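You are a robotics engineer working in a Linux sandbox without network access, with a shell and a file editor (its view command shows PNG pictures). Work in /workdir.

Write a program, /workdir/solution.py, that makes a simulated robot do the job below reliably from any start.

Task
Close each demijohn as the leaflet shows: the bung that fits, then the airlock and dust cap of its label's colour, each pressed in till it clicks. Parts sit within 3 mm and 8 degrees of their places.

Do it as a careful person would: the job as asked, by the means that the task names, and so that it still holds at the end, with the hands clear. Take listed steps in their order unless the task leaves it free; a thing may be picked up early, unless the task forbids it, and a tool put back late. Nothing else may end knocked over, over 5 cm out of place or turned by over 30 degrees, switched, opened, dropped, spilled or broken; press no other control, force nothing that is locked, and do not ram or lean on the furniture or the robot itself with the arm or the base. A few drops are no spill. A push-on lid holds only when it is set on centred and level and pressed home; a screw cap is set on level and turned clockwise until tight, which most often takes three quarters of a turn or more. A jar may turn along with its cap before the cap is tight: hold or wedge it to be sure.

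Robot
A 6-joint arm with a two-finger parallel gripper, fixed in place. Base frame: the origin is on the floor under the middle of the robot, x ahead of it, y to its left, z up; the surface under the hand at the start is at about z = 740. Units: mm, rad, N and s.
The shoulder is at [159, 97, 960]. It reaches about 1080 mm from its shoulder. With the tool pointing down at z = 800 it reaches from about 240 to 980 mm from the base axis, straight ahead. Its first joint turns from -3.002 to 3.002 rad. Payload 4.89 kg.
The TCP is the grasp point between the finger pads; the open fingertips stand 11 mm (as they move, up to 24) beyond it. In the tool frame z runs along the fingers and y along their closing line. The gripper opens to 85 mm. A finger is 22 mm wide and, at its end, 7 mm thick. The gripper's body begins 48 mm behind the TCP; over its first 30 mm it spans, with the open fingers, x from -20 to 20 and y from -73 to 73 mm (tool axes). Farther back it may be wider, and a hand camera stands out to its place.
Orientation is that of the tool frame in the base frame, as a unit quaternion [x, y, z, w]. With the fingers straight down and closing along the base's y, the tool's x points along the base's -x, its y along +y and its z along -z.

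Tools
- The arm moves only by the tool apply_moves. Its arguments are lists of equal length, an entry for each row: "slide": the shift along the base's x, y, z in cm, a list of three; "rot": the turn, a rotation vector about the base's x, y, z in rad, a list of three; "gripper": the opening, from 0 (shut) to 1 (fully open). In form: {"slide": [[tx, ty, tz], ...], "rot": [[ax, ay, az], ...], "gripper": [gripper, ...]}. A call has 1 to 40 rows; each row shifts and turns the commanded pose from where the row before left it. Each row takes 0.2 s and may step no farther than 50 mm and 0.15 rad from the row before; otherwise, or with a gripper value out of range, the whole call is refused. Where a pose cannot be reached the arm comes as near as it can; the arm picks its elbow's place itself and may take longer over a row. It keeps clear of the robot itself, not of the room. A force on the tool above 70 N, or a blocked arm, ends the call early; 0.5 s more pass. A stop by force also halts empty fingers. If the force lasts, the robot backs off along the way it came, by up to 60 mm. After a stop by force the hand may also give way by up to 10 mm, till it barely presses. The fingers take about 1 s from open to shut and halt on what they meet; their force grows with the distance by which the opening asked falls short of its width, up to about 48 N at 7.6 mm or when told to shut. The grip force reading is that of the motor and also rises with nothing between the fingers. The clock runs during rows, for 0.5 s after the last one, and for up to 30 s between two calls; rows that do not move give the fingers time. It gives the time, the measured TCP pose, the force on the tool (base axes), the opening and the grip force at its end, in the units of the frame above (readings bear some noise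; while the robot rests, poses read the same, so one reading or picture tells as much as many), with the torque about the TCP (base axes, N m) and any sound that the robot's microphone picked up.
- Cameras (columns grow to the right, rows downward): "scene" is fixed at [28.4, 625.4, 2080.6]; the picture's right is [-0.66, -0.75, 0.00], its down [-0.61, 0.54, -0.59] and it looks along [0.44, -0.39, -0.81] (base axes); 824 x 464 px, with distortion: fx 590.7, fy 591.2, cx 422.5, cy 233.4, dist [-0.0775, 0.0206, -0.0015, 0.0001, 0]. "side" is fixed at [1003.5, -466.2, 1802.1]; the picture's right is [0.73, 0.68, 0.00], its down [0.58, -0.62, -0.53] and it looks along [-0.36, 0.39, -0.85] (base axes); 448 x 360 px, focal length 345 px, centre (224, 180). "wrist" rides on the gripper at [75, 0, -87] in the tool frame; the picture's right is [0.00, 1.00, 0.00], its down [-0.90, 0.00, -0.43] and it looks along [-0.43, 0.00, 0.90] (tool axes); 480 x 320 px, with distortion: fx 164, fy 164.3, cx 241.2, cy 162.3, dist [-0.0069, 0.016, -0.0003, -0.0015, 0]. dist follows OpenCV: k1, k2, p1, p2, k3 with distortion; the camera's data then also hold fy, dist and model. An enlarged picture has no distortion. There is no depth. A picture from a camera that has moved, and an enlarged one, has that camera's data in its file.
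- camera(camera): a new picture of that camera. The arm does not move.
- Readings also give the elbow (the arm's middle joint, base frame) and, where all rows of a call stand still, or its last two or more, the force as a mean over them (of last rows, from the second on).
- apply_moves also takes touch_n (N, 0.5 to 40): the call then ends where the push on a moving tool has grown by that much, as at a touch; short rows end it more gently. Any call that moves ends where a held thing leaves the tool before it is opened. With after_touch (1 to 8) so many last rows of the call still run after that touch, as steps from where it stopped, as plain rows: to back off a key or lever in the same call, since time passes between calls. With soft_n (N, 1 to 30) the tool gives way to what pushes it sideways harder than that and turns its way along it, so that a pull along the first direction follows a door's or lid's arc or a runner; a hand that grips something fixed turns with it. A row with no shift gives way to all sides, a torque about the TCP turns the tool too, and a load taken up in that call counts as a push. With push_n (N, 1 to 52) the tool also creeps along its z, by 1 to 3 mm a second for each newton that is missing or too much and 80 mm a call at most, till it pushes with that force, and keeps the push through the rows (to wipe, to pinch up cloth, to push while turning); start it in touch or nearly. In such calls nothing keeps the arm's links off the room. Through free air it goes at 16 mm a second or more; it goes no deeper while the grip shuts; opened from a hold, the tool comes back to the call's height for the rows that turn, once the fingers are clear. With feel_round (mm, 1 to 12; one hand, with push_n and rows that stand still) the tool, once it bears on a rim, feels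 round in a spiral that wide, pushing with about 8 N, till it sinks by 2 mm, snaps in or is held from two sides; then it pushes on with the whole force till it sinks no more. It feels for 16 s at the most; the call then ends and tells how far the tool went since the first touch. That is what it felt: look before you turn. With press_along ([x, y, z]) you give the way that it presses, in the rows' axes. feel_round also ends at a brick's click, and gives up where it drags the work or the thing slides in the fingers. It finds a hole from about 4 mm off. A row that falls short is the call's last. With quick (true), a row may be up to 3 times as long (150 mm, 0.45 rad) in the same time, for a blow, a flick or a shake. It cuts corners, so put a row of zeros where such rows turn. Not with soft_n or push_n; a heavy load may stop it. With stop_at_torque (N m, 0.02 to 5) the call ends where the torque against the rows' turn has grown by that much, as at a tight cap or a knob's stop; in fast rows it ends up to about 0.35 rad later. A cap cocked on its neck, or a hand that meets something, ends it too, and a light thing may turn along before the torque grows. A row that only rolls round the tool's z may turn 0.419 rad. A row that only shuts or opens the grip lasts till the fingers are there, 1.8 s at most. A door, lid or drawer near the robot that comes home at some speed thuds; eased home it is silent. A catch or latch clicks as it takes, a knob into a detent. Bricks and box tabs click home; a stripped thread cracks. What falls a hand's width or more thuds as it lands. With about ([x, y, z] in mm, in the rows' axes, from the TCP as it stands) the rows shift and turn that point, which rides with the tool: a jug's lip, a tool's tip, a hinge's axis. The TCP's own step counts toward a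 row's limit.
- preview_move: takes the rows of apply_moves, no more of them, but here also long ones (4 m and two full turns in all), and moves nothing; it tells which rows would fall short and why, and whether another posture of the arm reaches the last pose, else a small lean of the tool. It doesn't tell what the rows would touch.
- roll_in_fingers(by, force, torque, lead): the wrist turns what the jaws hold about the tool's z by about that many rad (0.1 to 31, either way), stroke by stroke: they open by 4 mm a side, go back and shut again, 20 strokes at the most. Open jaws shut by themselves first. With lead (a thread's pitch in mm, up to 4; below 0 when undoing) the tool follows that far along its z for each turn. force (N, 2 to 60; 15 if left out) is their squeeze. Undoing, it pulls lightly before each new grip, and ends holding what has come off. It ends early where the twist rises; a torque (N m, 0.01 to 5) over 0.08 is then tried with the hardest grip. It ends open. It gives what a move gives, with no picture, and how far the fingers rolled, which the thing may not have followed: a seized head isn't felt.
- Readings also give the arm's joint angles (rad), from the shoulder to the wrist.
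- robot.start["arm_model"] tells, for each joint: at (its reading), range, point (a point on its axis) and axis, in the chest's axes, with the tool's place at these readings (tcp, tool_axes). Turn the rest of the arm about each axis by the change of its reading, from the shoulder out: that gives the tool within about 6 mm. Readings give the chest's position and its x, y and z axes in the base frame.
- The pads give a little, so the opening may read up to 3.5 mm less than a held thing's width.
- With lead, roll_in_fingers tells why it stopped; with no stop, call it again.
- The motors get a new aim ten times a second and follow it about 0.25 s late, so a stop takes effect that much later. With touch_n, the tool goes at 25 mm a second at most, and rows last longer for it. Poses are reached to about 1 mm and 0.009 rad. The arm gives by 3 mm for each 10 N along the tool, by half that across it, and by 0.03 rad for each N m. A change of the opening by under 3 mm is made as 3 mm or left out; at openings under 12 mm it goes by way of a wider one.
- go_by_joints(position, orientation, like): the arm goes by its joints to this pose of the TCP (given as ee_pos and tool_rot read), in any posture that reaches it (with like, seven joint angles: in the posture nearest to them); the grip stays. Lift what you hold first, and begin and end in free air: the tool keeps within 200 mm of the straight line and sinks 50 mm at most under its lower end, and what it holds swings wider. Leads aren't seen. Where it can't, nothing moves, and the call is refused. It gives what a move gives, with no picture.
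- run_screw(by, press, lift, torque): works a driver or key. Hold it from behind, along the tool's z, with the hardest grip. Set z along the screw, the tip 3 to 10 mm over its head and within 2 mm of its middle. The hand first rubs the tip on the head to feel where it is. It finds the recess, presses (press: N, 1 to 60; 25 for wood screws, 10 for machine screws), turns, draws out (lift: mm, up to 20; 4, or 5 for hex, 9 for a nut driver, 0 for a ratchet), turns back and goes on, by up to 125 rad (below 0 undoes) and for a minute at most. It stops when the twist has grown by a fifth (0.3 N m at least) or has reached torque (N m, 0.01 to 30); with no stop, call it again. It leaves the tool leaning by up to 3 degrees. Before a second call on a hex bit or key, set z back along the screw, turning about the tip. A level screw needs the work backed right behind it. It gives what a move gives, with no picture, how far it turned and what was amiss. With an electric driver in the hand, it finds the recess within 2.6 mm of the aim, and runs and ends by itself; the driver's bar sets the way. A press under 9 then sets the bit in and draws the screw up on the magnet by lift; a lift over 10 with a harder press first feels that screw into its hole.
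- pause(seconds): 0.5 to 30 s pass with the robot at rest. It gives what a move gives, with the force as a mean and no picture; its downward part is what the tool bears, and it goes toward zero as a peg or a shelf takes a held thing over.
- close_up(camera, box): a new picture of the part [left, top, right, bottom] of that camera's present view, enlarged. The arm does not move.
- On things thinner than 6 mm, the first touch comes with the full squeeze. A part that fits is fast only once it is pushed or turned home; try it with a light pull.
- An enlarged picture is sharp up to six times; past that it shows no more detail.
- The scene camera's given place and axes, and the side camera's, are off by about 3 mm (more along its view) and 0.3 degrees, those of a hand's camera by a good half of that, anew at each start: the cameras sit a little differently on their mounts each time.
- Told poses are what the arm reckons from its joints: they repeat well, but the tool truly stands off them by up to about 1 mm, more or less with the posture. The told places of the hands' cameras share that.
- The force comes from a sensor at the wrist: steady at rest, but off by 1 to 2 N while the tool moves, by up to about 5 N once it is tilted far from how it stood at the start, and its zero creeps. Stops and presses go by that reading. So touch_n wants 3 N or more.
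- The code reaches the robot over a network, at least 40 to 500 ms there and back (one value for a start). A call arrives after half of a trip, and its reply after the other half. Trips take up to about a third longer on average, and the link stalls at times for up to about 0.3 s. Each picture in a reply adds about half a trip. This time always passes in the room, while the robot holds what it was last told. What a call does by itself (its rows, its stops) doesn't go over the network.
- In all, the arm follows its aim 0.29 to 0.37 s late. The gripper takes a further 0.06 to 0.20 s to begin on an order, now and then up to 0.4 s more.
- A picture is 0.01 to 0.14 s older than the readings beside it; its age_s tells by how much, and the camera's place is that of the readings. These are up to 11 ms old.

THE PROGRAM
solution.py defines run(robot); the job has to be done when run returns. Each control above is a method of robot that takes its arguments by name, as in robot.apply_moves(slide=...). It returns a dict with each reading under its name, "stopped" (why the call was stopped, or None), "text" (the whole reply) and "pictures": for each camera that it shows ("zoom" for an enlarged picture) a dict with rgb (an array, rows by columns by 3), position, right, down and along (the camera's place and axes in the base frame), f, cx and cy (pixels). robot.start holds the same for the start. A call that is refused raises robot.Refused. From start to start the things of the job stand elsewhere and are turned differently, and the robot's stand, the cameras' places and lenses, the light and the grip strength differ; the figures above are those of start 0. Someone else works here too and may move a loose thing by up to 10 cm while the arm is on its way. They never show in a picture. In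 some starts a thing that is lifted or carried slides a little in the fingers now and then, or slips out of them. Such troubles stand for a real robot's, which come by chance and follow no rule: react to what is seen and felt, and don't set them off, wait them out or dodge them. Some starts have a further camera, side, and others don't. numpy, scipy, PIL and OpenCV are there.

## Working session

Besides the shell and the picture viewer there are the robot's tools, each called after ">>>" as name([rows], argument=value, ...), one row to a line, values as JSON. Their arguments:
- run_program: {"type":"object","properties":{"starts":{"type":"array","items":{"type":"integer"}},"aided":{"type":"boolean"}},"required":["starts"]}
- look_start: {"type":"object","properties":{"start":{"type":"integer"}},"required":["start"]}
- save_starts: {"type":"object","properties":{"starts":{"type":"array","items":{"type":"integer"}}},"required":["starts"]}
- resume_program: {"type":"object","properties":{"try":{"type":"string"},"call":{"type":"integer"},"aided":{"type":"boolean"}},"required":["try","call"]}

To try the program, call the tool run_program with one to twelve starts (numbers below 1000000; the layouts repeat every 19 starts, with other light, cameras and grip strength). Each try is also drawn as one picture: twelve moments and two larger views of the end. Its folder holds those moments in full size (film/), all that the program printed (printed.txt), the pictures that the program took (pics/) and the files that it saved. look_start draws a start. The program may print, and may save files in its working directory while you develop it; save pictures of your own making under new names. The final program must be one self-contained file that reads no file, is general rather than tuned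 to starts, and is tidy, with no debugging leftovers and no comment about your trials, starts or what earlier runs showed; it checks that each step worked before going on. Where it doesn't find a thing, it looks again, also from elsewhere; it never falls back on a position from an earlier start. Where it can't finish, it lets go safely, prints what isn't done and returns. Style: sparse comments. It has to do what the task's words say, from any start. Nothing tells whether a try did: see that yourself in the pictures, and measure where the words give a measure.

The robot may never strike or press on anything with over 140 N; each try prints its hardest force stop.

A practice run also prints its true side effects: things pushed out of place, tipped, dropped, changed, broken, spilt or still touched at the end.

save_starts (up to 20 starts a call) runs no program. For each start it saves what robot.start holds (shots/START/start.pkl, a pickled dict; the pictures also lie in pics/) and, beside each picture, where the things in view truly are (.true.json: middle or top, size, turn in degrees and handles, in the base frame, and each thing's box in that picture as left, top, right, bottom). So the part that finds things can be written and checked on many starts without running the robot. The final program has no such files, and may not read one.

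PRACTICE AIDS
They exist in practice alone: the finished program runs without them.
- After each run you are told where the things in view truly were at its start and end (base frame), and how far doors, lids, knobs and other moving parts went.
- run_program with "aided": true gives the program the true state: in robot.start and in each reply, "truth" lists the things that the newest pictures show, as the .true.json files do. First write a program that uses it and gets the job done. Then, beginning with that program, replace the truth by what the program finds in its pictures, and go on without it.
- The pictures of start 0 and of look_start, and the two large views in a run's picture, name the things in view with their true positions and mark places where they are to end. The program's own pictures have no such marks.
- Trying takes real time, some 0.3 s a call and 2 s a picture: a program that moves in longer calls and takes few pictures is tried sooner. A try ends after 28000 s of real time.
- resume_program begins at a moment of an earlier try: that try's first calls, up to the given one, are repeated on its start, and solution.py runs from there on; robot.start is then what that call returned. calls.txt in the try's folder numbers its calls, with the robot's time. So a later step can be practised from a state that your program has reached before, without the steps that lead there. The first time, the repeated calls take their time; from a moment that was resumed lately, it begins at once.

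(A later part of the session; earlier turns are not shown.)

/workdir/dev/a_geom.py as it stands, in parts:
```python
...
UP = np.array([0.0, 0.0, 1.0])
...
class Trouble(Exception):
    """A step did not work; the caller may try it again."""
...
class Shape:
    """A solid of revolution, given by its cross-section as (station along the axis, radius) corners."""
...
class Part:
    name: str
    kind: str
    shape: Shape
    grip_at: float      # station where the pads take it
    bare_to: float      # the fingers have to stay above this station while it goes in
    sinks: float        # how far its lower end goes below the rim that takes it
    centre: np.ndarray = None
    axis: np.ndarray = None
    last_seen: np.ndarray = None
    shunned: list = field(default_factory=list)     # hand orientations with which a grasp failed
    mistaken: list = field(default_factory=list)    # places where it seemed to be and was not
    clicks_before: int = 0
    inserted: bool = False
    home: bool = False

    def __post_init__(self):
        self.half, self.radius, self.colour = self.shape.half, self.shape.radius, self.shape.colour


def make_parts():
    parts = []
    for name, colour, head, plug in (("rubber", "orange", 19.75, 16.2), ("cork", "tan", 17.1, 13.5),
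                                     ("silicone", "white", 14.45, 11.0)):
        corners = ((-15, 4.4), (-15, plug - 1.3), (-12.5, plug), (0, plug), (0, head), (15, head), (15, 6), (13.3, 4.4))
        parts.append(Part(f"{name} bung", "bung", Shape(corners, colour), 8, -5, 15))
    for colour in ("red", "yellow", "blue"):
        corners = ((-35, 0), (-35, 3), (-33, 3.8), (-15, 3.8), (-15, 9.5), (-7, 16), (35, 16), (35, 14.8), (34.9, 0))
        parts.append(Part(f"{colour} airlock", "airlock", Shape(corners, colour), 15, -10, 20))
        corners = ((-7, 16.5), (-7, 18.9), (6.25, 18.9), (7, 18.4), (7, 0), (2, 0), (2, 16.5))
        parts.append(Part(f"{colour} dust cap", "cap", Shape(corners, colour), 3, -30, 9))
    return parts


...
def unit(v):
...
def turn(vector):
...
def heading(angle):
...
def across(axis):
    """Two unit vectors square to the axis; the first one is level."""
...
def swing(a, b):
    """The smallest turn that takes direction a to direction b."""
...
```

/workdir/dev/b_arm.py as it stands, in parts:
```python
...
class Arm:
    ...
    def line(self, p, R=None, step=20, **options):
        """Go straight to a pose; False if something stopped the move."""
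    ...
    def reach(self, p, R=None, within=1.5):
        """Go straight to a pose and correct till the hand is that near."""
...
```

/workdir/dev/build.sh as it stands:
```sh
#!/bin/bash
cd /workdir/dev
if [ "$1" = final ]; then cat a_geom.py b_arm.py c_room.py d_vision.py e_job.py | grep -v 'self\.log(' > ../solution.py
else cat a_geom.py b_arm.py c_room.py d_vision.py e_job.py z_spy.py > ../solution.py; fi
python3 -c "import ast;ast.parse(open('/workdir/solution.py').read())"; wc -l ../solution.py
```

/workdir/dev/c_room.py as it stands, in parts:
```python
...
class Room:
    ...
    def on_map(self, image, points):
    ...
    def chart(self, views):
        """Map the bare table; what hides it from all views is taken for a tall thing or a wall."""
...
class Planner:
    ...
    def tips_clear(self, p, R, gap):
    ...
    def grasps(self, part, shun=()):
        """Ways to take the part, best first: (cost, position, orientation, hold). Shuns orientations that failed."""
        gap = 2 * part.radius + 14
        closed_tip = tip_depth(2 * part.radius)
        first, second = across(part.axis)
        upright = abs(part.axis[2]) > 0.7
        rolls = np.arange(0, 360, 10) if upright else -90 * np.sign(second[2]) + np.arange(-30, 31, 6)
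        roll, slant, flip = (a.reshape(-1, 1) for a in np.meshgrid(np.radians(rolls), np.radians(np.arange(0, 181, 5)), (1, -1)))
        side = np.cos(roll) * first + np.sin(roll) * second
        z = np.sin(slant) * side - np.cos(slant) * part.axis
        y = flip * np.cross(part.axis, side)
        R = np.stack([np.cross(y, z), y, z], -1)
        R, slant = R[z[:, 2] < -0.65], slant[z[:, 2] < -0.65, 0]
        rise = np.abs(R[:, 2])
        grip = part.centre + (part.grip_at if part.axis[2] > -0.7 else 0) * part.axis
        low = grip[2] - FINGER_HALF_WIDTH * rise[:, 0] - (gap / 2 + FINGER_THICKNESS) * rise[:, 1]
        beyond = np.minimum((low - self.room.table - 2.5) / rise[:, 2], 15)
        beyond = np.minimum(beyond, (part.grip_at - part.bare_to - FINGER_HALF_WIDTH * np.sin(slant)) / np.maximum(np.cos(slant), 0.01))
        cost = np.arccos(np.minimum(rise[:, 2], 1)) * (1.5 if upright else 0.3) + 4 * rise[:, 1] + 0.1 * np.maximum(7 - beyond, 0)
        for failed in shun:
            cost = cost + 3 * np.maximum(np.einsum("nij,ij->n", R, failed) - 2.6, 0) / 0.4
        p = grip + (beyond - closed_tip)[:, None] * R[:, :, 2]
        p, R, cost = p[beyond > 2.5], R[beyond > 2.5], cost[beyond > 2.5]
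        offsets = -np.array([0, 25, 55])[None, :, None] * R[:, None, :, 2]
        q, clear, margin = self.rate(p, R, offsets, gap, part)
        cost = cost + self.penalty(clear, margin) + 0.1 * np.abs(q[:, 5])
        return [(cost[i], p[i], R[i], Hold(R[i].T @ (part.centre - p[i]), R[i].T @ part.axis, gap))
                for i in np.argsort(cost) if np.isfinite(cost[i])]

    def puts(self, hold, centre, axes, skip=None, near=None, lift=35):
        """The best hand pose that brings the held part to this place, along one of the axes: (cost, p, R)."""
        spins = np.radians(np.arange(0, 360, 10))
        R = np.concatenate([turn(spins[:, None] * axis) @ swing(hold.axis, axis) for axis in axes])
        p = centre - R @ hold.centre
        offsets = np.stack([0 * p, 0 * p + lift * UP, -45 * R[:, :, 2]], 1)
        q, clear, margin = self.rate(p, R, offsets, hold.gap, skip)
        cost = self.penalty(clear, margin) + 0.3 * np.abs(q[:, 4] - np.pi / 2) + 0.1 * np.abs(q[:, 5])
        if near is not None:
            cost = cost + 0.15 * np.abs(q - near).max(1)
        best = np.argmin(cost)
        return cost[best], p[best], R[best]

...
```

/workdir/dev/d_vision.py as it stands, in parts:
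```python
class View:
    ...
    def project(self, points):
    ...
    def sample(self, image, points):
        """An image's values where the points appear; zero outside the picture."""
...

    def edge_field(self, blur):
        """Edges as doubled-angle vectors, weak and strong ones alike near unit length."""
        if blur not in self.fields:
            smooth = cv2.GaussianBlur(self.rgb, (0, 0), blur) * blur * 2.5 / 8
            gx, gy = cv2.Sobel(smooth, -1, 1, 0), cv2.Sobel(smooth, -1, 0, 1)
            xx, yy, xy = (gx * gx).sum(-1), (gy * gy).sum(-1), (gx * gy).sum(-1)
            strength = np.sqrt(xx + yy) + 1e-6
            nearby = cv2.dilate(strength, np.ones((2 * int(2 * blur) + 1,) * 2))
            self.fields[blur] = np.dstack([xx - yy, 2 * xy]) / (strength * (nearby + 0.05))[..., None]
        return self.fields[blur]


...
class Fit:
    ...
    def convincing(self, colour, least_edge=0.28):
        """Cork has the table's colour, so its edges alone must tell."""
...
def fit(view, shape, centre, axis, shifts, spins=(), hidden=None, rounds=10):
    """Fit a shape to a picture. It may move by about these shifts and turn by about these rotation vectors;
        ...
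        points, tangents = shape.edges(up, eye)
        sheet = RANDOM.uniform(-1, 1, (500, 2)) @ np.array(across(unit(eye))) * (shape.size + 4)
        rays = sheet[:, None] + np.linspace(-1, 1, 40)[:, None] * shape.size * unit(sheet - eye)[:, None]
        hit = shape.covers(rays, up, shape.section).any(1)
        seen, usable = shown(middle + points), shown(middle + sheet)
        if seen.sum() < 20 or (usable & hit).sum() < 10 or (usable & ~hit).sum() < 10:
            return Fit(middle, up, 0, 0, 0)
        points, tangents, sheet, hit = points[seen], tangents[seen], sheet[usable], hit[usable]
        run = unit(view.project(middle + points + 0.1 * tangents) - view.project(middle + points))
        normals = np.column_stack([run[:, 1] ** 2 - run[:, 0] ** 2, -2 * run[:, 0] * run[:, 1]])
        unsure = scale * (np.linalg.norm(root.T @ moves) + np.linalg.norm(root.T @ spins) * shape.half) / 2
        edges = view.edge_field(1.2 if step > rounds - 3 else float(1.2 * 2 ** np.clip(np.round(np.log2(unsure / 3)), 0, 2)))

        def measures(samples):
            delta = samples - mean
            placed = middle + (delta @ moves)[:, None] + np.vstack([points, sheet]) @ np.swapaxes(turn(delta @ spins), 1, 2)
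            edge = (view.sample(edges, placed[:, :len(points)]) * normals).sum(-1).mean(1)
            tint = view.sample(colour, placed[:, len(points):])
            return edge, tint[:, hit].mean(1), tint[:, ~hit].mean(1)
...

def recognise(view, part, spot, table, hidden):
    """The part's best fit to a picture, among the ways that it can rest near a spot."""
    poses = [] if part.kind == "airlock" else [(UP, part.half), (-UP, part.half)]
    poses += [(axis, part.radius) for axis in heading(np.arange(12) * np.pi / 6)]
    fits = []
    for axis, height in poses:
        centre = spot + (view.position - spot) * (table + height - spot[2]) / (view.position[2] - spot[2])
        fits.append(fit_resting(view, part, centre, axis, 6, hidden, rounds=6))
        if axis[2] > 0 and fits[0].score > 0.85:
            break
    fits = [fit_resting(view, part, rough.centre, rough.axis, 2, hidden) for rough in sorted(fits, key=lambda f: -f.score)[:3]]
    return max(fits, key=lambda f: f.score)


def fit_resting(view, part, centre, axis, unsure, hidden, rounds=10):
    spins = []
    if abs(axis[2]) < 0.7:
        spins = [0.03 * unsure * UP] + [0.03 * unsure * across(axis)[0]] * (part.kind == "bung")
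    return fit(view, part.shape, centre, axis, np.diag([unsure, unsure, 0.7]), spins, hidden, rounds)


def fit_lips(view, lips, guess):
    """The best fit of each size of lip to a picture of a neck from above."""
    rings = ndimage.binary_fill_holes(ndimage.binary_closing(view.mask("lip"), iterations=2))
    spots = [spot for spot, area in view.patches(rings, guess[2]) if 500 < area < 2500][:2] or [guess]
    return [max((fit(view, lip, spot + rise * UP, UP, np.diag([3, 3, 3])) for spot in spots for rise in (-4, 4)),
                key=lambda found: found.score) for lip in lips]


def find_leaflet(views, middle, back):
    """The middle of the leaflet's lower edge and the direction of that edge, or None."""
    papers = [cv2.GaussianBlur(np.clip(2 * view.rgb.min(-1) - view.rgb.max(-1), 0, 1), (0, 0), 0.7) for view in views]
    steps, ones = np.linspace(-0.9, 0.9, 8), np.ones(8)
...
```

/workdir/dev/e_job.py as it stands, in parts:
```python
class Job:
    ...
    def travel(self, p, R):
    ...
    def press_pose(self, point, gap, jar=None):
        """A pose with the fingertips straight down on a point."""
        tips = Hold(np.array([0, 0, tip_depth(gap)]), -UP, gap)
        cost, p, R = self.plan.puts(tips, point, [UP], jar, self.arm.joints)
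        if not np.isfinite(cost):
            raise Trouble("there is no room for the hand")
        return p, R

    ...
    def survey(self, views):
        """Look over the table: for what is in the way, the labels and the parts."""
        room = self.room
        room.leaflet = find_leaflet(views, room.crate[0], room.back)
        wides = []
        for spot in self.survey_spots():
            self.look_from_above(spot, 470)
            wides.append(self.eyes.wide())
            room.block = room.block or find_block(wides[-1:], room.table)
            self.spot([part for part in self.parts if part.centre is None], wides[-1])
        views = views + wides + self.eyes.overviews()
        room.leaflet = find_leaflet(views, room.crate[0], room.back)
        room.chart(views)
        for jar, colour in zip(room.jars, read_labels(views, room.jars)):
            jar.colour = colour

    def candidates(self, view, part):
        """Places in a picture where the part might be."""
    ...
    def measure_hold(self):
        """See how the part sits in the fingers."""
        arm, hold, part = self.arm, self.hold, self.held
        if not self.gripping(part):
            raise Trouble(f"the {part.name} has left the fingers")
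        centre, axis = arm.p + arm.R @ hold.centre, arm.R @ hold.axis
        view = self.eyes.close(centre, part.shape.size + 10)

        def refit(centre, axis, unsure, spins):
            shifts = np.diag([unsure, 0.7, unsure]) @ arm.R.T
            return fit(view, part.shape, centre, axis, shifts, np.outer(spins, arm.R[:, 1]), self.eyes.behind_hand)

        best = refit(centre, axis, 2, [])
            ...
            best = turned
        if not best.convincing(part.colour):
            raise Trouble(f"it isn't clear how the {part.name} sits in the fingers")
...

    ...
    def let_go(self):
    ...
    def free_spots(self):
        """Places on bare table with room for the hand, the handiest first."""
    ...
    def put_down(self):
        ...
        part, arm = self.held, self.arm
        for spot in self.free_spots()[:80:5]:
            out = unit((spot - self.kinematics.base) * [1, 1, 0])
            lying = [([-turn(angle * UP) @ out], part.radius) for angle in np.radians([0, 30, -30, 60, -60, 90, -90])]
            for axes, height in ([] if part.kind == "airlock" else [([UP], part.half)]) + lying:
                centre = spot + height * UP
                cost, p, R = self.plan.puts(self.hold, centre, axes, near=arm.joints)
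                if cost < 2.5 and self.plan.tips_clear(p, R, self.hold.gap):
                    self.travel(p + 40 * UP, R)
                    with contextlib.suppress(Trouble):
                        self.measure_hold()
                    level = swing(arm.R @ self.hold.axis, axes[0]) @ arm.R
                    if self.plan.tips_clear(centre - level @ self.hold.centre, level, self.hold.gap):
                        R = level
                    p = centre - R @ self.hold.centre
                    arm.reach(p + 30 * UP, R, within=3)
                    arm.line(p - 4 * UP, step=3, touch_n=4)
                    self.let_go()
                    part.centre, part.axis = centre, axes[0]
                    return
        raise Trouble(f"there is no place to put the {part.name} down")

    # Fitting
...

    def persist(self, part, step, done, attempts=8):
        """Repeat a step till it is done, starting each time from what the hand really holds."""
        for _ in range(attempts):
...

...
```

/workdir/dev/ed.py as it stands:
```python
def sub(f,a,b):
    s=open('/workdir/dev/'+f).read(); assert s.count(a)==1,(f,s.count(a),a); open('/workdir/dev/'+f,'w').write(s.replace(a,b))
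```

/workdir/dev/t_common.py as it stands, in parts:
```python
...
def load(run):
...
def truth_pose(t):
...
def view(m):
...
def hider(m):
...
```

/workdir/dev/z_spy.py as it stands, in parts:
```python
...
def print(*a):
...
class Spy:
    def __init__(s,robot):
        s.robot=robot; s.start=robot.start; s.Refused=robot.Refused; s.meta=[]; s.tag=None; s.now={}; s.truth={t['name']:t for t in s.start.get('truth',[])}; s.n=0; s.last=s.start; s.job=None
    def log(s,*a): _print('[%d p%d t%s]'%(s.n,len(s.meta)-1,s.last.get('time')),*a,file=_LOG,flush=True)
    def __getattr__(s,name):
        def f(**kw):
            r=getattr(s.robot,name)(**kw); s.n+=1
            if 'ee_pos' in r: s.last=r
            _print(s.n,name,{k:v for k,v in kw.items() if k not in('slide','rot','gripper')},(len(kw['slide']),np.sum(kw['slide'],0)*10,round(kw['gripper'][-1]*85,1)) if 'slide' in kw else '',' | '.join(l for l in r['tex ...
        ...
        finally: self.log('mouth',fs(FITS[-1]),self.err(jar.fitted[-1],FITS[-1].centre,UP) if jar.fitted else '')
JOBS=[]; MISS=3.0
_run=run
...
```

View /workdir/my/m.png

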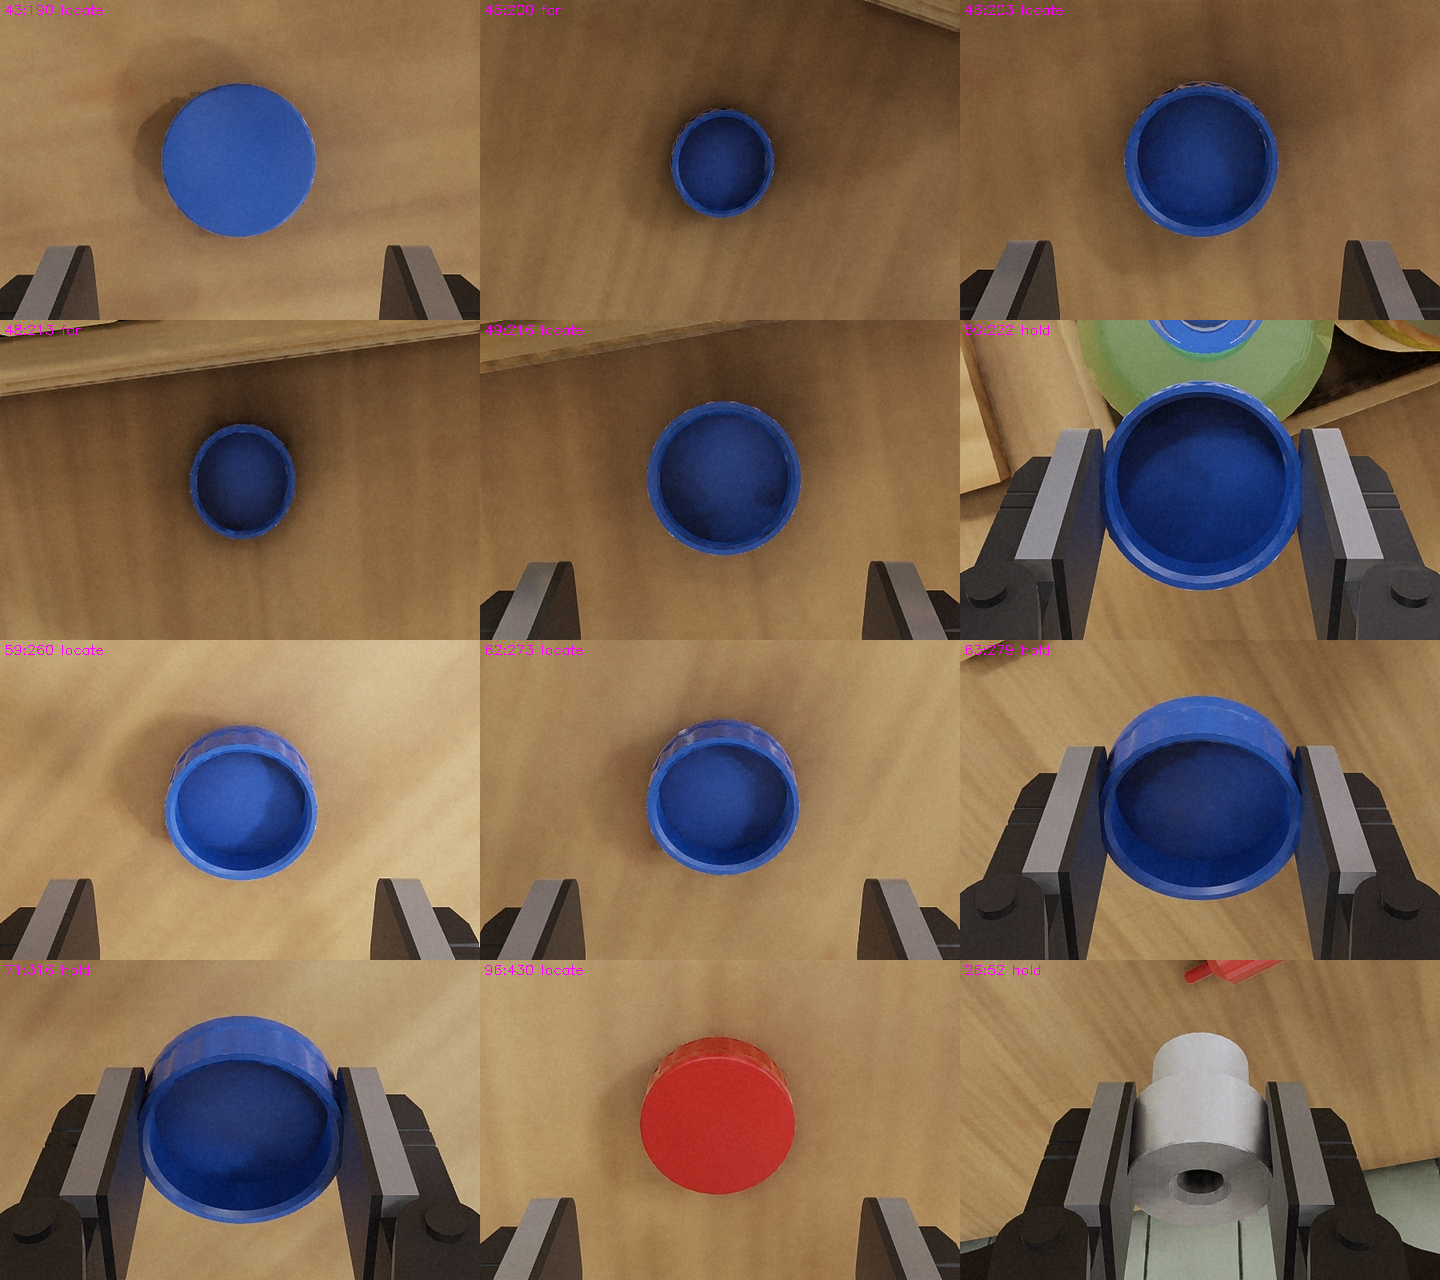

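```bash
cd /workdir/dev; python3 - <<'E'
from ed import sub
sub('a_geom.py','''    sinks: float        # how far its lower end goes below the rim that takes it
''','''    sinks: float        # how far its lower end goes below the rim that takes it
    telltale: tuple = None      # station and radius of a ring that shows only when it stands upside down
''')
sub('a_geom.py','Shape(corners, colour), 8, -5, 15))','Shape(corners, colour), 8, -5, 15, (-15, plug - 1.3)))')
sub('a_geom.py','((-7, 16.5), (-7, 18.9), (6.25, 18.9), (7, 18.4), (7, 0), (2, 0), (2, 16.5))','((-5.7, 16.3), (-7, 17.7), (-7, 18.9), (6.25, 18.9), (7, 18.4), (7, 0), (2, 0), (2, 16.3))')
sub('a_geom.py','Shape(corners, colour), 3, -30, 9))','Shape(corners, colour), 3, -30, 9, corners[0]))')
sub('d_vision.py','''    def edge_field(self, blur):''','''    def edge_normals(self, points, tangents):
        """What the edge field reads where an edge runs along these tangents."""
        run = unit(self.project(points + 0.1 * tangents) - self.project(points))
        return np.column_stack([run[:, 1] ** 2 - run[:, 0] ** 2, -2 * run[:, 0] * run[:, 1]])

    def edge_field(self, blur):''')
sub('d_vision.py','''        run = unit(view.project(middle + points + 0.1 * tangents) - view.project(middle + points))
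        normals = np.column_stack([run[:, 1] ** 2 - run[:, 0] ** 2, -2 * run[:, 0] * run[:, 1]])
''','''        normals = view.edge_normals(middle + points, tangents)
''')
E
cat > t_i1.py <<'E'
from t_common import *
parts={p.name:p for p in make_parts()}
def ring(V,f,st,r):
    ang=np.arange(48)*np.pi/24
    P=f.centre+st*f.axis+r*heading(ang)
    return (V.sample(V.edge_field(1.2),P)*V.edge_normals(P,heading(ang+np.pi/2))).sum(1)
for run in sys.argv[1:]:
  for i,m in enumerate(load(run)):
    if m['tag'][0] not in('locate','far'): continue
    V=view(m); h=hider(m)
    for n,t in m['truth'].items():
        if n not in parts or parts[n].kind=='airlock' or 5<t['tilt']<175 or t['centre'][2]>770: continue
        p=parts[n]; c,a=truth_pose(t); c=c+(m['table']-740)*UP
        if np.linalg.norm(V.project(c)-V.size/2)>70: continue
        u,d=(fit_resting(V,p,c,ax,3,h) for ax in (UP,-UP))
        s=ring(V,d,*p.telltale)
        print(run,i,m['tag'][0],n,'tilt',t['tilt'],'up %.2f down %.2f'%(u.edge,d.edge),'ring mean %.2f p30 %.2f'%(s.mean(),np.percentile(s,30)),(d.centre-c))
E
python3 t_i1.py 013_start3 013_start14 009_start16| sort -k7,7n -k5,5 -s
```

```text
013_start3 5 far rubber bung tilt 0 up 0.56 down 0.20 ring mean 0.13 p30 -0.01 [ 3.67 -0.33  0.53]
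013_start3 6 far cork bung tilt 0 up 0.62 down 0.25 ring mean 0.04 p30 -0.07 [-0.76  0.39  0.07]
013_start3 16 far silicone bung tilt 0 up 0.67 down 0.30 ring mean 0.29 p30 0.08 [0.24 3.89 0.6 ]
013_start3 25 locate silicone bung tilt 0 up 0.63 down 0.10 ring mean 0.12 p30 -0.00 [4.85 0.19 0.64]
013_start3 28 locate rubber bung tilt 0 up 0.59 down 0.15 ring mean 0.13 p30 -0.02 [3.6  1.23 0.38]
013_start3 31 locate cork bung tilt 0 up 0.50 down 0.16 ring mean 0.02 p30 -0.07 [-1.47 -0.52 -0.52]
013_start14 5 far cork bung tilt 0 up 0.62 down 0.23 ring mean -0.03 p30 -0.14 [-0.51  0.1  -0.06]
013_start14 10 far rubber bung tilt 0 up 0.61 down 0.26 ring mean -0.01 p30 -0.04 [ 0.54 -1.4   0.16]
013_start14 28 far silicone bung tilt 0 up 0.68 down 0.16 ring mean 0.06 p30 0.01 [ 5.9  -0.99  0.3 ]
013_start14 29 locate silicone bung tilt 0 up 0.69 down 0.18 ring mean 0.29 p30 0.02 [-0.34 -5.02  0.43]
013_start14 32 locate cork bung tilt 0 up 0.52 down 0.16 ring mean 0.00 p30 -0.09 [-0.55 -0.18 -0.26]
013_start14 35 locate rubber bung tilt 0 up 0.60 down 0.12 ring mean 0.14 p30 -0.02 [-3.85  0.72  0.26]
009_start16 5 far rubber bung tilt 0 up 0.62 down 0.25 ring mean 0.18 p30 -0.00 [1.52 3.96 0.42]
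009_start16 24 far cork bung tilt 0 up 0.52 down 0.17 ring mean 0.15 p30 0.01 [ 5.45 -2.61  0.16]
009_start16 25 locate cork bung tilt 0 up 0.48 down 0.14 ring mean 0.02 p30 -0.03 [ 0.31  0.14 -0.29]
009_start16 36 far silicone bung tilt 0 up 0.70 down 0.32 ring mean -0.00 p30 -0.05 [0.24 0.36 0.27]
009_start16 37 locate silicone bung tilt 0 up 0.60 down 0.13 ring mean 0.12 p30 0.01 [ 3.81 -2.    0.13]
009_start16 40 locate rubber bung tilt 0 up 0.56 down 0.13 ring mean 0.15 p30 -0.02 [3.23 1.7  0.73]
009_start16 49 locate cork bung tilt 0 up 0.43 down 0.15 ring mean 0.02 p30 -0.06 [-0.26  0.42  0.03]
013_start3 9 far yellow dust cap tilt 0 up 0.67 down 0.39 ring mean 0.01 p30 -0.03 [-1.64 -0.61  0.05]
013_start3 10 far blue dust cap tilt 0 up 0.68 down 0.41 ring mean 0.01 p30 -0.01 [-1.95  0.21  0.02]
013_start3 43 locate blue dust cap tilt 0 up 0.73 down 0.27 ring mean 0.01 p30 -0.02 [-0.74 -1.48 -0.23]
013_start3 45 far blue dust cap tilt 180 up 0.69 down 0.57 ring mean 0.66 p30 0.64 [ 0.2  -0.32 -0.12]
013_start3 46 locate blue dust cap tilt 180 up 0.68 down 0.55 ring mean 0.60 p30 0.55 [-0.21 -0.16 -0.69]
013_start3 48 far blue dust cap tilt 180 up 0.72 down 0.58 ring mean 0.62 p30 0.59 [-0.56 -1.51 -0.19]
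013_start3 49 locate blue dust cap tilt 180 up 0.72 down 0.54 ring mean 0.42 p30 0.32 [-0.92 -0.82 -1.26]
013_start3 59 locate blue dust cap tilt 180 up 0.69 down 0.60 ring mean 0.69 p30 0.64 [-0.79 -0.9  -0.78]
013_start3 61 far blue dust cap tilt 180 up 0.72 down 0.65 ring mean 0.69 p30 0.67 [ 0.08 -0.57 -0.13]
013_start3 62 locate blue dust cap tilt 180 up 0.68 down 0.58 ring mean 0.62 p30 0.52 [-0.4  -0.64 -0.79]
013_start3 72 locate blue dust cap tilt 180 up 0.68 down 0.59 ring mean 0.64 p30 0.58 [-0.13 -1.29 -0.64]
013_start3 83 locate blue dust cap tilt 180 up 0.68 down 0.59 ring mean 0.66 p30 0.60 [ 0.08 -0.54 -0.71]
013_start3 85 far blue dust cap tilt 180 up 0.69 down 0.58 ring mean 0.68 p30 0.67 [ 0.02 -1.59 -0.28]
013_start3 86 locate blue dust cap tilt 180 up 0.64 down 0.57 ring mean 0.69 p30 0.65 [-0.45 -1.46 -0.57]
013_start3 96 locate red dust cap tilt 0 up 0.61 down 0.33 ring mean -0.01 p30 -0.05 [-1.54 -0.25 -0.58]
013_start3 99 locate yellow dust cap tilt 0 up 0.60 down 0.33 ring mean 0.00 p30 -0.04 [-1.03 -0.72 -0.6 ]
013_start14 8 far red dust cap tilt 0 up 0.65 down 0.39 ring mean 0.05 p30 0.02 [ 0.96 -0.58  0.06]
013_start14 14 far yellow dust cap tilt 0 up 0.75 down 0.29 ring mean 0.02 p30 0.00 [-0.24 -1.9   0.16]
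013_start14 15 far blue dust cap tilt 0 up 0.77 down 0.44 ring mean 0.04 p30 0.01 [-0.29 -1.47  0.1 ]
013_start14 24 locate red dust cap tilt 0 up 0.63 down 0.38 ring mean 0.06 p30 -0.02 [ 0.28 -0.53 -0.46]
013_start14 47 locate blue dust cap tilt 0 up 0.71 down 0.39 ring mean 0.01 p30 -0.03 [ 0.05 -0.34 -0.83]
013_start14 50 locate yellow dust cap tilt 0 up 0.65 down 0.38 ring mean 0.02 p30 -0.01 [-0.23 -0.87 -0.71]
013_start14 55 far red dust cap tilt 0 up 0.64 down 0.34 ring mean 0.03 p30 -0.00 [ 0.82 -0.22  0.01]
013_start14 56 locate red dust cap tilt 0 up 0.65 down 0.36 ring mean 0.00 p30 -0.01 [ 0.36 -0.42 -0.77]
009_start16 7 far blue dust cap tilt 0 up 0.72 down 0.37 ring mean -0.01 p30 -0.05 [-1.06  0.28  0.16]
009_start16 15 far red dust cap tilt 0 up 0.70 down 0.41 ring mean 0.04 p30 0.01 [ 0.62 -0.27  0.09]
009_start16 68 locate yellow dust cap tilt 0 up 0.69 down 0.39 ring mean 0.04 p30 0.00 [ 0.08  1.48 -0.09]
009_start16 69 locate yellow dust cap tilt 0 up 0.68 down 0.38 ring mean 0.03 p30 -0.01 [-0.05  1.68 -0.15]
009_start16 70 locate yellow dust cap tilt 0 up 0.71 down 0.37 ring mean 0.03 p30 -0.01 [ 0.38  0.42 -0.24]
009_start16 79 locate blue dust cap tilt 0 up 0.67 down 0.37 ring mean 0.03 p30 -0.04 [-1.54  0.97 -0.75]
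009_start16 82 locate red dust cap tilt 0 up 0.63 down 0.38 ring mean 0.02 p30 -0.04 [-0.43  1.25 -0.55]
009_start16 85 locate yellow dust cap tilt 0 up 0.63 down 0.32 ring mean -0.01 p30 -0.05 [-0.02  1.54 -0.52]
```

```bash
cd /workdir/dev; python3 - <<'E'
from ed import sub
s=open('d_vision.py').read()
a=s.index('def recognise('); b=s.index('def fit_lips(')
s=s[:a]+'''def recognise(view, part, spot, table, hidden):
    """The part's best fit to a picture, among the ways that it can rest near a spot."""
    def at(height):
        return spot + (view.position - spot) * (table + height - spot[2]) / (view.position[2] - spot[2])

    def settled(rough):
        return fit_resting(view, part, rough.centre, rough.axis, 2, hidden)

    fits = []
    if part.kind != "airlock":
        fits.append(settled(fit_resting(view, part, at(part.half), UP, 6, hidden, rounds=7)))
        if fits[0].score > 0.85:
            return fits[0]
    lying = [fit_resting(view, part, at(part.radius), axis, 6, hidden, rounds=6) for axis in heading(np.arange(12) * np.pi / 6)]
    fits += map(settled, sorted(lying, key=lambda found: -found.score)[:3])
    return max(fits, key=lambda found: found.score)


def fit_resting(view, part, centre, axis, unsure, hidden, rounds=10):
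    """Fit a part that rests on the table; of a standing one, also tell which end is up."""
    shifts = np.diag([unsure, unsure, 0.7])
    if abs(axis[2]) < 0.7:
        spins = [0.03 * unsure * UP] + [0.03 * unsure * across(axis)[0]] * (part.kind == "bung")
        return fit(view, part.shape, centre, axis, shifts, spins, hidden, rounds)
    upright, inverted = (fit(view, part.shape, centre, way, shifts, (), hidden, rounds) for way in (UP, -UP))
    angles = np.arange(48) * np.pi / 24
    ring = inverted.centre - part.telltale[0] * UP + part.telltale[1] * heading(angles)
    strength = (view.sample(view.edge_field(1.2), ring) * view.edge_normals(ring, heading(angles + np.pi / 2))).sum(1)
    return inverted if np.percentile(strength, 30) > 0.17 or inverted.edge > upright.edge else upright


'''+s[b:]
open('d_vision.py','w').write(s)

sub('c_room.py','''        grip = part.centre + (part.grip_at if part.axis[2] > -0.7 else 0) * part.axis
''','''        inverted = part.axis[2] < -0.7
        grip = part.centre + (part.half - 14 if inverted else part.grip_at) * part.axis
''')
sub('c_room.py','''        for failed in shun:''','''        if inverted:    # only a leaning hand can lay it on its side
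            cost = cost + 3 * (rise[:, 2] > 0.72)
        for failed in shun:''')

sub('e_job.py','''        room.chart(views)
''','''        room.chart(views)
        for part in self.parts:
            if part.centre is not None and not room.on_map(room.to_edge, part.centre) > 0:
                part.centre = part.last_seen = None
''')
s=open('e_job.py').read()
a=s.index('        def refit('); b=s.index('        if not best.convincing(part.colour):')
s=s[:a]+'''        ray, hinge = unit(centre - view.position), arm.R[:, 1]

        def refit(angle, aside, along, spins):
            shifts = np.array([aside * np.cross(ray, hinge), along * ray, 0.7 * hinge])
            return fit(view, part.shape, centre, turn(angle * hinge) @ axis, shifts, np.outer(spins, hinge), self.eyes.behind_hand)

        best = refit(0, 2, 0.4, [])
        angles = [0] if best.edge > 0.4 else [0, -0.3, 0.3, -0.7, 0.7]
        slid = max((refit(angle, 4, 4, [0.12]) for angle in angles), key=lambda found: found.score)
        if slid.score > best.score + 0.08:
            best = slid
'''+s[b:]
open('e_job.py','w').write(s)
sub('e_job.py','''        for spot in self.free_spots()[:80:5]:
            out = unit((spot - self.kinematics.base) * [1, 1, 0])
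            lying = [([-turn(angle * UP) @ out], part.radius) for angle in np.radians([0, 30, -30, 60, -60, 90, -90])]
            for axes, height in ([] if part.kind == "airlock" else [([UP], part.half)]) + lying:
                centre = spot + height * UP
                cost, p, R = self.plan.puts(self.hold, centre, axes, near=arm.joints)
                if cost < 2.5 and self.plan.tips_clear(p, R, self.hold.gap):
                    self.travel(p + 40 * UP, R)
                    with contextlib.suppress(Trouble):
                        self.measure_hold()
                    level = swing(arm.R @ self.hold.axis, axes[0]) @ arm.R
                    if self.plan.tips_clear(centre - level @ self.hold.centre, level, self.hold.gap):
                        R = level
                    p = centre - R @ self.hold.centre
                    arm.reach(p + 30 * UP, R, within=3)
                    arm.line(p - 4 * UP, step=3, touch_n=4)
                    self.let_go()
                    part.centre, part.axis = centre, axes[0]
                    return
        raise Trouble(f"there is no place to put the {part.name} down")
''','''        for centre, axis in self.resting_poses(part):
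            cost, p, R = self.plan.puts(self.hold, centre, axis, near=arm.joints)
            if cost < 2.5 and self.plan.tips_clear(p, R, self.hold.gap):
                break
        else:
            raise Trouble(f"there is no place to put the {part.name} down")
        self.travel(p + 40 * UP, R)
        with contextlib.suppress(Trouble):
            self.measure_hold()
        level = swing(arm.R @ self.hold.axis, axis) @ arm.R
        if self.plan.tips_clear(centre - level @ self.hold.centre, level, self.hold.gap):
            R = level
        p = centre - R @ self.hold.centre
        arm.reach(p + 30 * UP, R, within=3)
        arm.line(p - 4 * UP, step=3, touch_n=4)
        self.let_go()
        part.centre, part.axis = centre, axis

    def resting_poses(self, part):
        """Middles and axes with which the part could rest on free table, the most useful first."""
        spots = self.free_spots()[:80:5]
        stands = part.kind != "airlock"
        for spot in spots:
            if stands:
                yield spot + part.half * UP, UP
            inward = unit((self.kinematics.base - spot) * [1, 1, 0])
            for angle in np.radians([0, 30, -30, 60, -60, 90, -90]):
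                yield spot + part.radius * UP, turn(angle * UP) @ inward
        if stands:
            yield from ((spot + part.half * UP, -UP) for spot in spots)
''')
sub('c_room.py','''    def puts(self, hold, centre, axes, skip=None, near=None, lift=35):
        """The best hand pose that brings the held part to this place, along one of the axes: (cost, p, R)."""
        spins = np.radians(np.arange(0, 360, 10))
        R = np.concatenate([turn(spins[:, None] * axis) @ swing(hold.axis, axis) for axis in axes])
        p = centre - R @ hold.centre
        offsets = np.stack([0 * p, 0 * p + lift * UP, -45 * R[:, :, 2]], 1)''','''    def puts(self, hold, centre, axis, skip=None, near=None):
        """The best hand pose that brings the held part to this place and direction: (cost, p, R)."""
        R = turn(np.radians(np.arange(0, 360, 10))[:, None] * axis) @ swing(hold.axis, axis)
        p = centre - R @ hold.centre
        offsets = np.stack([0 * p, 0 * p + 35 * UP, -45 * R[:, :, 2]], 1)''')
s=open('e_job.py').read().replace(', [UP], jar',', UP, jar').replace('attempts=8','attempts=14'); open('e_job.py','w').write(s)
sub('z_spy.py',"MISS=3.0","MISS=0.0; DROPS=1")
sub('z_spy.py','''            r=getattr(s.robot,name)(**kw); s.n+=1
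''','''            held=s.job.held
            if DROPS and held and name=='apply_moves' and len(kw['slide'])>12 and len(kw)==3 and s.drops.get(held.name,0)<DROPS:
                s.drops[held.name]=s.drops.get(held.name,0)+1; g=kw['gripper'][0]; k=int(s.rng.integers(4,len(kw['slide'])-4))
                kw=dict(slide=kw['slide'][:k+3],rot=kw['rot'][:k+3],gripper=[g]*k+[0.65]*3); r=s.robot.apply_moves(**kw)
                r=s.robot.apply_moves(slide=[[0,0,0]],rot=[[0,0,0]],gripper=[g]); r['stopped']='forced drop'; s.log('DROP',held.name,k)
            else: r=getattr(s.robot,name)(**kw)
            s.n+=1
''')
sub('z_spy.py',"s.job=None","s.job=None; s.drops={}; s.rng=np.random.default_rng(int(_time.time()))")
E
./build.sh; cat > lg.sh <<'E'
#!/bin/bash
# condensed logs
for r in "$@"; do echo "== $r"; grep -E 'DROP|TRUE MOVE|>>|SEARCH|felt|fetching|put down|left the tool|reject.*e0\.[3-9]|ERR.* ([5-9]|[0-9][0-9]+)\.[0-9]deg' /workdir/runs/$r/log.txt | grep -vE 'reject.*e0\.[0-2]|airlock.*(179|180)\.[0-9]deg' | cut -c1-${W:-170}; done
E
chmod +x lg.sh
```

```text
1490 ../solution.py
```

>>> run_program(starts=[0,5,8,17], aided=true)

```text
start 0: the program ran to its end; ended at 1216 s after 515 calls; force stops 0; side effects: none; picture: runs/014_start0/film.png
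truly, at the start (base frame, mm): rubber bung middle [576.0, 13.0, 755.0], turned 133.0 degrees; cork bung middle [806.0, 86.0, 755.0], turned 73.0 degrees; silicone bung middle [570.0, 106.0, 755.0], turned -140.0 degrees; red airlock middle [931.0, -111.0, 756.0], turned -22.0 degrees; yellow airlock middle [474.0, -381.0, 756.0], turned -116.0 degrees; blue airlock middle [508.0, -219.0, 756.0], turned -57.0 degrees; red dust cap middle [734.0, 215.0, 747.0], turned -22.0 degrees; yellow dust cap middle [505.0, 224.0, 747.0], turned -173.0 degrees; blue dust cap middle [765.0, 300.0, 747.0], turned -113.0 degrees
truly, at the end (base frame, mm): rubber bung middle [695.0, 75.0, 936.0], turned -64.0 degrees; cork bung middle [695.0, -50.0, 936.0], turned -176.0 degrees; silicone bung middle [517.0, -11.0, 754.0], turned -23.0 degrees; red airlock middle [695.0, 75.0, 966.0], turned -23.0 degrees; yellow airlock middle [695.0, -50.0, 966.0], turned 161.0 degrees; blue airlock middle [508.0, -219.0, 756.0], turned -57.0 degrees; red dust cap middle [695.0, 75.0, 999.0], turned -44.0 degrees; yellow dust cap middle [695.0, -50.0, 999.0], turned 158.0 degrees; blue dust cap middle [765.0, 300.0, 747.0], turned -113.0 degrees; demijohn carrier middle [695.0, -50.0, 838.0], turned -90.0 degrees
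rubber bung: the rubber bung can't be grasped where it lies
rubber bung: the move was stopped (forced drop)
silicone bung: the move was stopped (forced drop)
silicone bung: the silicone bung can't be grasped where it lies
silicone bung: the silicone bung can't be grasped where it lies
silicone bung: the silicone bung can't be grasped where it lies
silicone bung: the silicone bung can't be grasped where it lies
silicone bung: the silicone bung can't be grasped where it lies
silicone bung: the silicone bung can't be grasped where it lies
silicone bung: the silicone bung can't be grasped where it lies
silicone bung: the silicone bung can't be grasped where it lies
silicone bung: the silicone bung can't be grasped where it lies
silicone bung: the silicone bung can't be grasped where it lies
silicone bung: the silicone bung can't be grasped where it lies
silicone bung: the silicone bung can't be grasped where it lies
silicone bung: the silicone bung can't be grasped where it lies
cork bung: the move was stopped (forced drop)
silicone bung: the silicone bung can't be grasped where it lies
silicone bung: the silicone bung can't be grasped where it lies
silicone bung: the silicone bung can't be grasped where it lies
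silicone bung: the silicone bung can't be grasped where it lies
red airlock: the move was stopped (forced drop)
red airlock: the move was stopped (stopped in row 17: the held thing left the tool; the commanded pose is now the measured one)
yellow airlock: the move was stopped (forced drop)
silicone bung: the silicone bung can't be grasped where it lies
silicone bung: the silicone bung can't be grasped where it lies
silicone bung: the silicone bung can't be grasped where it lies
silicone bung: the silicone bung can't be grasped where it lies
red dust cap: the move was stopped (forced drop)
red dust cap: the move was stopped (stopped in row 25: the held thing left the tool; the commanded pose is now the measured one)
yellow dust cap: the move was stopped (forced drop)
not done: silicone bung, blue airlock, blue dust cap
calls 508 pics 186 cpu 278

start 5: the program ran to its end; ended at 1055 s after 456 calls; force stops 0; side effects: wine bung2 on the floor; picture: runs/014_start5/film.png
truly, at the start (base frame, mm): rubber bung middle [428.0, -225.0, 755.0], turned -8.0 degrees; cork bung middle [652.0, -353.0, 755.0], turned 84.0 degrees; silicone bung middle [236.0, -479.0, 755.0], turned 53.0 degrees; red airlock middle [112.0, -659.0, 756.0], turned -93.0 degrees; yellow airlock middle [509.0, -752.0, 756.0], turned -85.0 degrees; blue airlock middle [177.0, -585.0, 756.0], turned 74.0 degrees; red dust cap middle [761.0, -498.0, 747.0], turned 104.0 degrees; yellow dust cap middle [450.0, -444.0, 747.0], turned 128.0 degrees; blue dust cap middle [600.0, -632.0, 747.0], turned -81.0 degrees; demijohn carrier middle [386.0, -668.0, 838.0], turned -135.0 degrees
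truly, at the end (base frame, mm): 
ed where it lies
rubber bung: the rubber bung can't be grasped where it lies
rubber bung: the rubber bung can't be grasped where it lies
rubber bung: the rubber bung can't be grasped where it lies
rubber bung: the rubber bung can't be grasped where it lies
rubber bung: the rubber bung can't be grasped where it lies
rubber bung: the rubber bung can't be grasped where it lies
rubber bung: the rubber bung can't be grasped where it lies
rubber bung: the rubber bung can't be grasped where it lies
silicone bung: the silicone bung was not found
yellow airlock: the yellow airlock can't be grasped where it lies
yellow airlock: the yellow airlock can't be grasped where it lies
yellow airlock: the yellow airlock can't be grasped where it lies
yellow airlock: the yellow airlock can't be grasped where it lies
yellow airlock: the yellow airlock can't be grasped where it lies
yellow airlock: the yellow airlock can't be grasped where it lies
yellow airlock: the yellow airlock can't be grasped where it lies
yellow airlock: the yellow airlock can't be grasped where it lies
yellow airlock: the yellow airlock can't be grasped where it lies
yellow airlock: the yellow airlock can't be grasped where it lies
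yellow airlock: the yellow airlock can't be grasped where it lies
yellow airlock: the yellow airlock can't be grasped where it lies
yellow airlock: the yellow airlock can't be grasped where it lies
yellow airlock: the yellow airlock can't be grasped where it lies
yellow airlock: the yellow airlock can't be grasped where it lies
yellow airlock: the yellow airlock can't be grasped where it lies
yellow airlock: the yellow airlock can't be grasped where it lies
yellow airlock: the yellow airlock can't be grasped where it lies
rubber bung: the rubber bung can't be grasped where it lies
rubber bung: the rubber bung can't be grasped where it lies
rubber bung: the rubber bung can't be grasped where it lies
rubber bung: the rubber bung can't be grasped where it lies
silicone bung: the silicone bung can't be grasped where it lies
silicone bung: the silicone bung was not found
yellow airlock: the yellow airlock can't be grasped where it lies
yellow airlock: the yellow airlock can't be grasped where it lies
yellow airlock: the yellow airlock can't be grasped where it lies
yellow airlock: the yellow airlock can't be grasped where it lies
not done: rubber bung, silicone bung, red airlock, red dust cap, yellow airlock, yellow dust cap, blue airlock, blue dust cap
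calls 451 pics 234 cpu 265

start 8: the program ran to its end; ended at 1341 s after 525 calls; force stops 0; side effects: none; picture: runs/014_start8/film.png
truly, at the start (base frame, mm): rubber bung middle [198.0, 680.0, 755.0], turned 163.0 degrees; cork bung middle [222.0, 568.0, 755.0], turned -10.0 degrees; silicone bung middle [231.0, 799.0, 755.0], turned -80.0 degrees; red airlock middle [435.0, 360.0, 756.0], turned -2.0 degrees; yellow airlock middle [595.0, 75.0, 756.0], turned -171.0 degrees; blue airlock middle [552.0, 218.0, 756.0], turned -120.0 degrees; red dust cap middle [338.0, 610.0, 747.0], turned 122.0 degrees; yellow dust cap middle [366.0, 307.0, 747.0], turned -115.0 degrees; blue dust cap middle [356.0, 425.0, 747.0], turned 0.0 degrees; demijohn carrier middle [527.0, 456.0, 838.0], turned -45.0 degrees
truly, at the end (base frame, mm): rubber bung middle [438.0, 544.0, 936.0], turned -50.0 degrees; cork bung middle [287.0, 634.0, 756.0], turned 41.0 degrees; silicone bung middle [956.0, 629.0, 753.0], turned 151.0 degrees; red airlock middle [438.0, 544.0, 966.0], turned -4.0 degrees; yellow airlock middle [595.0, 75.0, 756.0], turned -171.0 degrees; blue airlock middle [502.0, -76.0, 756.0], turned -100.0 degrees; red dust cap middle [438.0, 544.0, 999.0], turned -12.0 degrees; yellow dust cap middle [366.0, 307.0, 747.0], turned -115.0 degrees; blue dust cap middle [356.0, 425.0, 747.0], turned 0.0 degrees; demijohn carrier middle [527.0, 456.0, 838.0], turned -45.0 degrees
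silicone bung: the move was stopped (forced drop)
silicone bung: the silicone bung can't be grasped where it lies
silicone bung: the silicone bung can't be grasped where it lies
silicone bung: the silicone bung can't be grasped where it lies
silicone bung: the silicone bung can't be grasped where it lies
silicone bung: the silicone bung can't be grasped where it lies
silicone bung: the silicone bung can't be grasped where it lies
silicone bung: the silicone bung can't be grasped where it lies
silicone bung: the silicone bung can't be grasped where it lies
silicone bung: the silicone bung can't be grasped where it lies
silicone bung: the silicone bung can't be grasped where it lies
silicone bung: the silicone bung can't be grasped where it lies
silicone bung: the silicone bung can't be grasped where it lies
silicone bung: the silicone bung can't be grasped where it lies
rubber bung: the move was stopped (forced drop)
rubber bung: it isn't clear how the rubber bung sits in the fingers
rubber bung: it isn't clear how the rubber bung sits in the fingers
rubber bung: it isn't clear how the rubber bung sits in the fingers
rubber bung: it isn't clear how the rubber bung sits in the fingers
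cork bung: the move was stopped (forced drop)
cork bung: the cork bung can't be grasped where it lies
cork bung: the cork bung was not found
cork bung: the cork bung was not found
silicone bung: the silicone bung can't be grasped where it lies
silicone bung: the silicone bung can't be grasped where it lies
silicone bung: the silicone bung can't be grasped where it lies
silicone bung: the silicone bung can't be grasped where it lies
red airlock: the move was stopped (forced drop)
silicone bung: the silicone bung can't be grasped where it lies
silicone bung: the silicone bung can't be grasped where it lies
silicone bung: the silicone bung can't be grasped where it lies
silicone bung: the silicone bung can't be grasped where it lies
red dust cap: the move was stopped (forced drop)
not done: cork bung, silicone bung, yellow airlock, yellow dust cap, blue airlock, blue dust cap
calls 520 pics 263 cpu 349

start 17: the program ran to its end; ended at 1000 s after 446 calls; force stops 0; side effects: none; picture: runs/014_start17/film.png
truly, at the start (base frame, mm): rubber bung middle [618.0, 3.0, 755.0], turned 42.0 degrees; cork bung middle [783.0, 306.0, 755.0], turned -82.0 degrees; silicone bung middle [624.0, 78.0, 755.0], turned 97.0 degrees; red airlock middle [931.0, -55.0, 756.0], turned -140.0 degrees; yellow airlock middle [675.0, -171.0, 756.0], turned 43.0 degrees; blue airlock middle [653.0, -83.0, 756.0], turned 0.0 degrees; red dust cap middle [647.0, 226.0, 747.0], turned -21.0 degrees; yellow dust cap middle [813.0, 400.0, 747.0], turned 98.0 degrees; blue dust cap middle [912.0, 75.0, 747.0], turned 162.0 degrees
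truly, at the end (base frame, mm): rubber bung middle [810.0, 112.0, 897.0], turned 90.0 degrees; cork bung middle [795.0, 50.0, 936.0], turned -53.0 degrees; silicone bung middle [483.0, 55.0, 753.0], turned 114.0 degrees; red airlock middle [523.0, -273.0, 756.0], turned -30.0 degrees; yellow airlock middle [758.0, -209.0, 756.0], turned 56.0 degrees; blue airlock middle [653.0, -83.0, 756.0], turned 0.0 degrees; red dust cap middle [647.0, 226.0, 747.0], turned -21.0 degrees; yellow dust cap middle [813.0, 400.0, 747.0], turned 98.0 degrees; blue dust cap middle [494.0, 329.0, 747.0], turned 173.0 degrees; demijohn carrier middle [795.0, 50.0, 838.0], turned -90.0 degrees
n't clear how the silicone bung sits in the fingers
silicone bung: it isn't clear how the silicone bung sits in the fingers
silicone bung: it isn't clear how the silicone bung sits in the fingers
silicone bung: it isn't clear how the silicone bung sits in the fingers
silicone bung: it isn't clear how the silicone bung sits in the fingers
silicone bung: it isn't clear how the silicone bung sits in the fingers
silicone bung: it isn't clear how the silicone bung sits in the fingers
silicone bung: it isn't clear how the silicone bung sits in the fingers
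silicone bung: it isn't clear how the silicone bung sits in the fingers
silicone bung: it isn't clear how the silicone bung sits in the fingers
silicone bung: it isn't clear how the silicone bung sits in the fingers
silicone bung: it isn't clear how the silicone bung sits in the fingers
silicone bung: it isn't clear how the silicone bung sits in the fingers
cork bung: the move was stopped (stopped in row 33: the held thing left the tool; the commanded pose is now the measured one)
cork bung: the move was stopped (forced drop)
rubber bung: the rubber bung was not found
yellow airlock: the move was stopped (forced drop)
yellow airlock: the yellow airlock can't be grasped where it lies
yellow airlock: the yellow airlock can't be grasped where it lies
yellow airlock: the yellow airlock can't be grasped where it lies
yellow airlock: the yellow airlock can't be grasped where it lies
yellow airlock: the yellow airlock can't be grasped where it lies
yellow airlock: the yellow airlock can't be grasped where it lies
yellow airlock: the yellow airlock can't be grasped where it lies
yellow airlock: the yellow airlock can't be grasped where it lies
yellow airlock: the yellow airlock can't be grasped where it lies
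yellow airlock: the yellow airlock can't be grasped where it lies
yellow airlock: the yellow airlock can't be grasped where it lies
yellow airlock: the yellow airlock can't be grasped where it lies
yellow airlock: the yellow airlock can't be grasped where it lies
rubber bung: the rubber bung was not found
yellow airlock: the yellow airlock can't be grasped where it lies
yellow airlock: the yellow airlock can't be grasped where it lies
yellow airlock: the yellow airlock can't be grasped where it lies
yellow airlock: the yellow airlock can't be grasped where it lies
not done: rubber bung, silicone bung, red airlock, red dust cap, yellow airlock, yellow dust cap, blue airlock, blue dust cap
calls 440 pics 191 cpu 256
```

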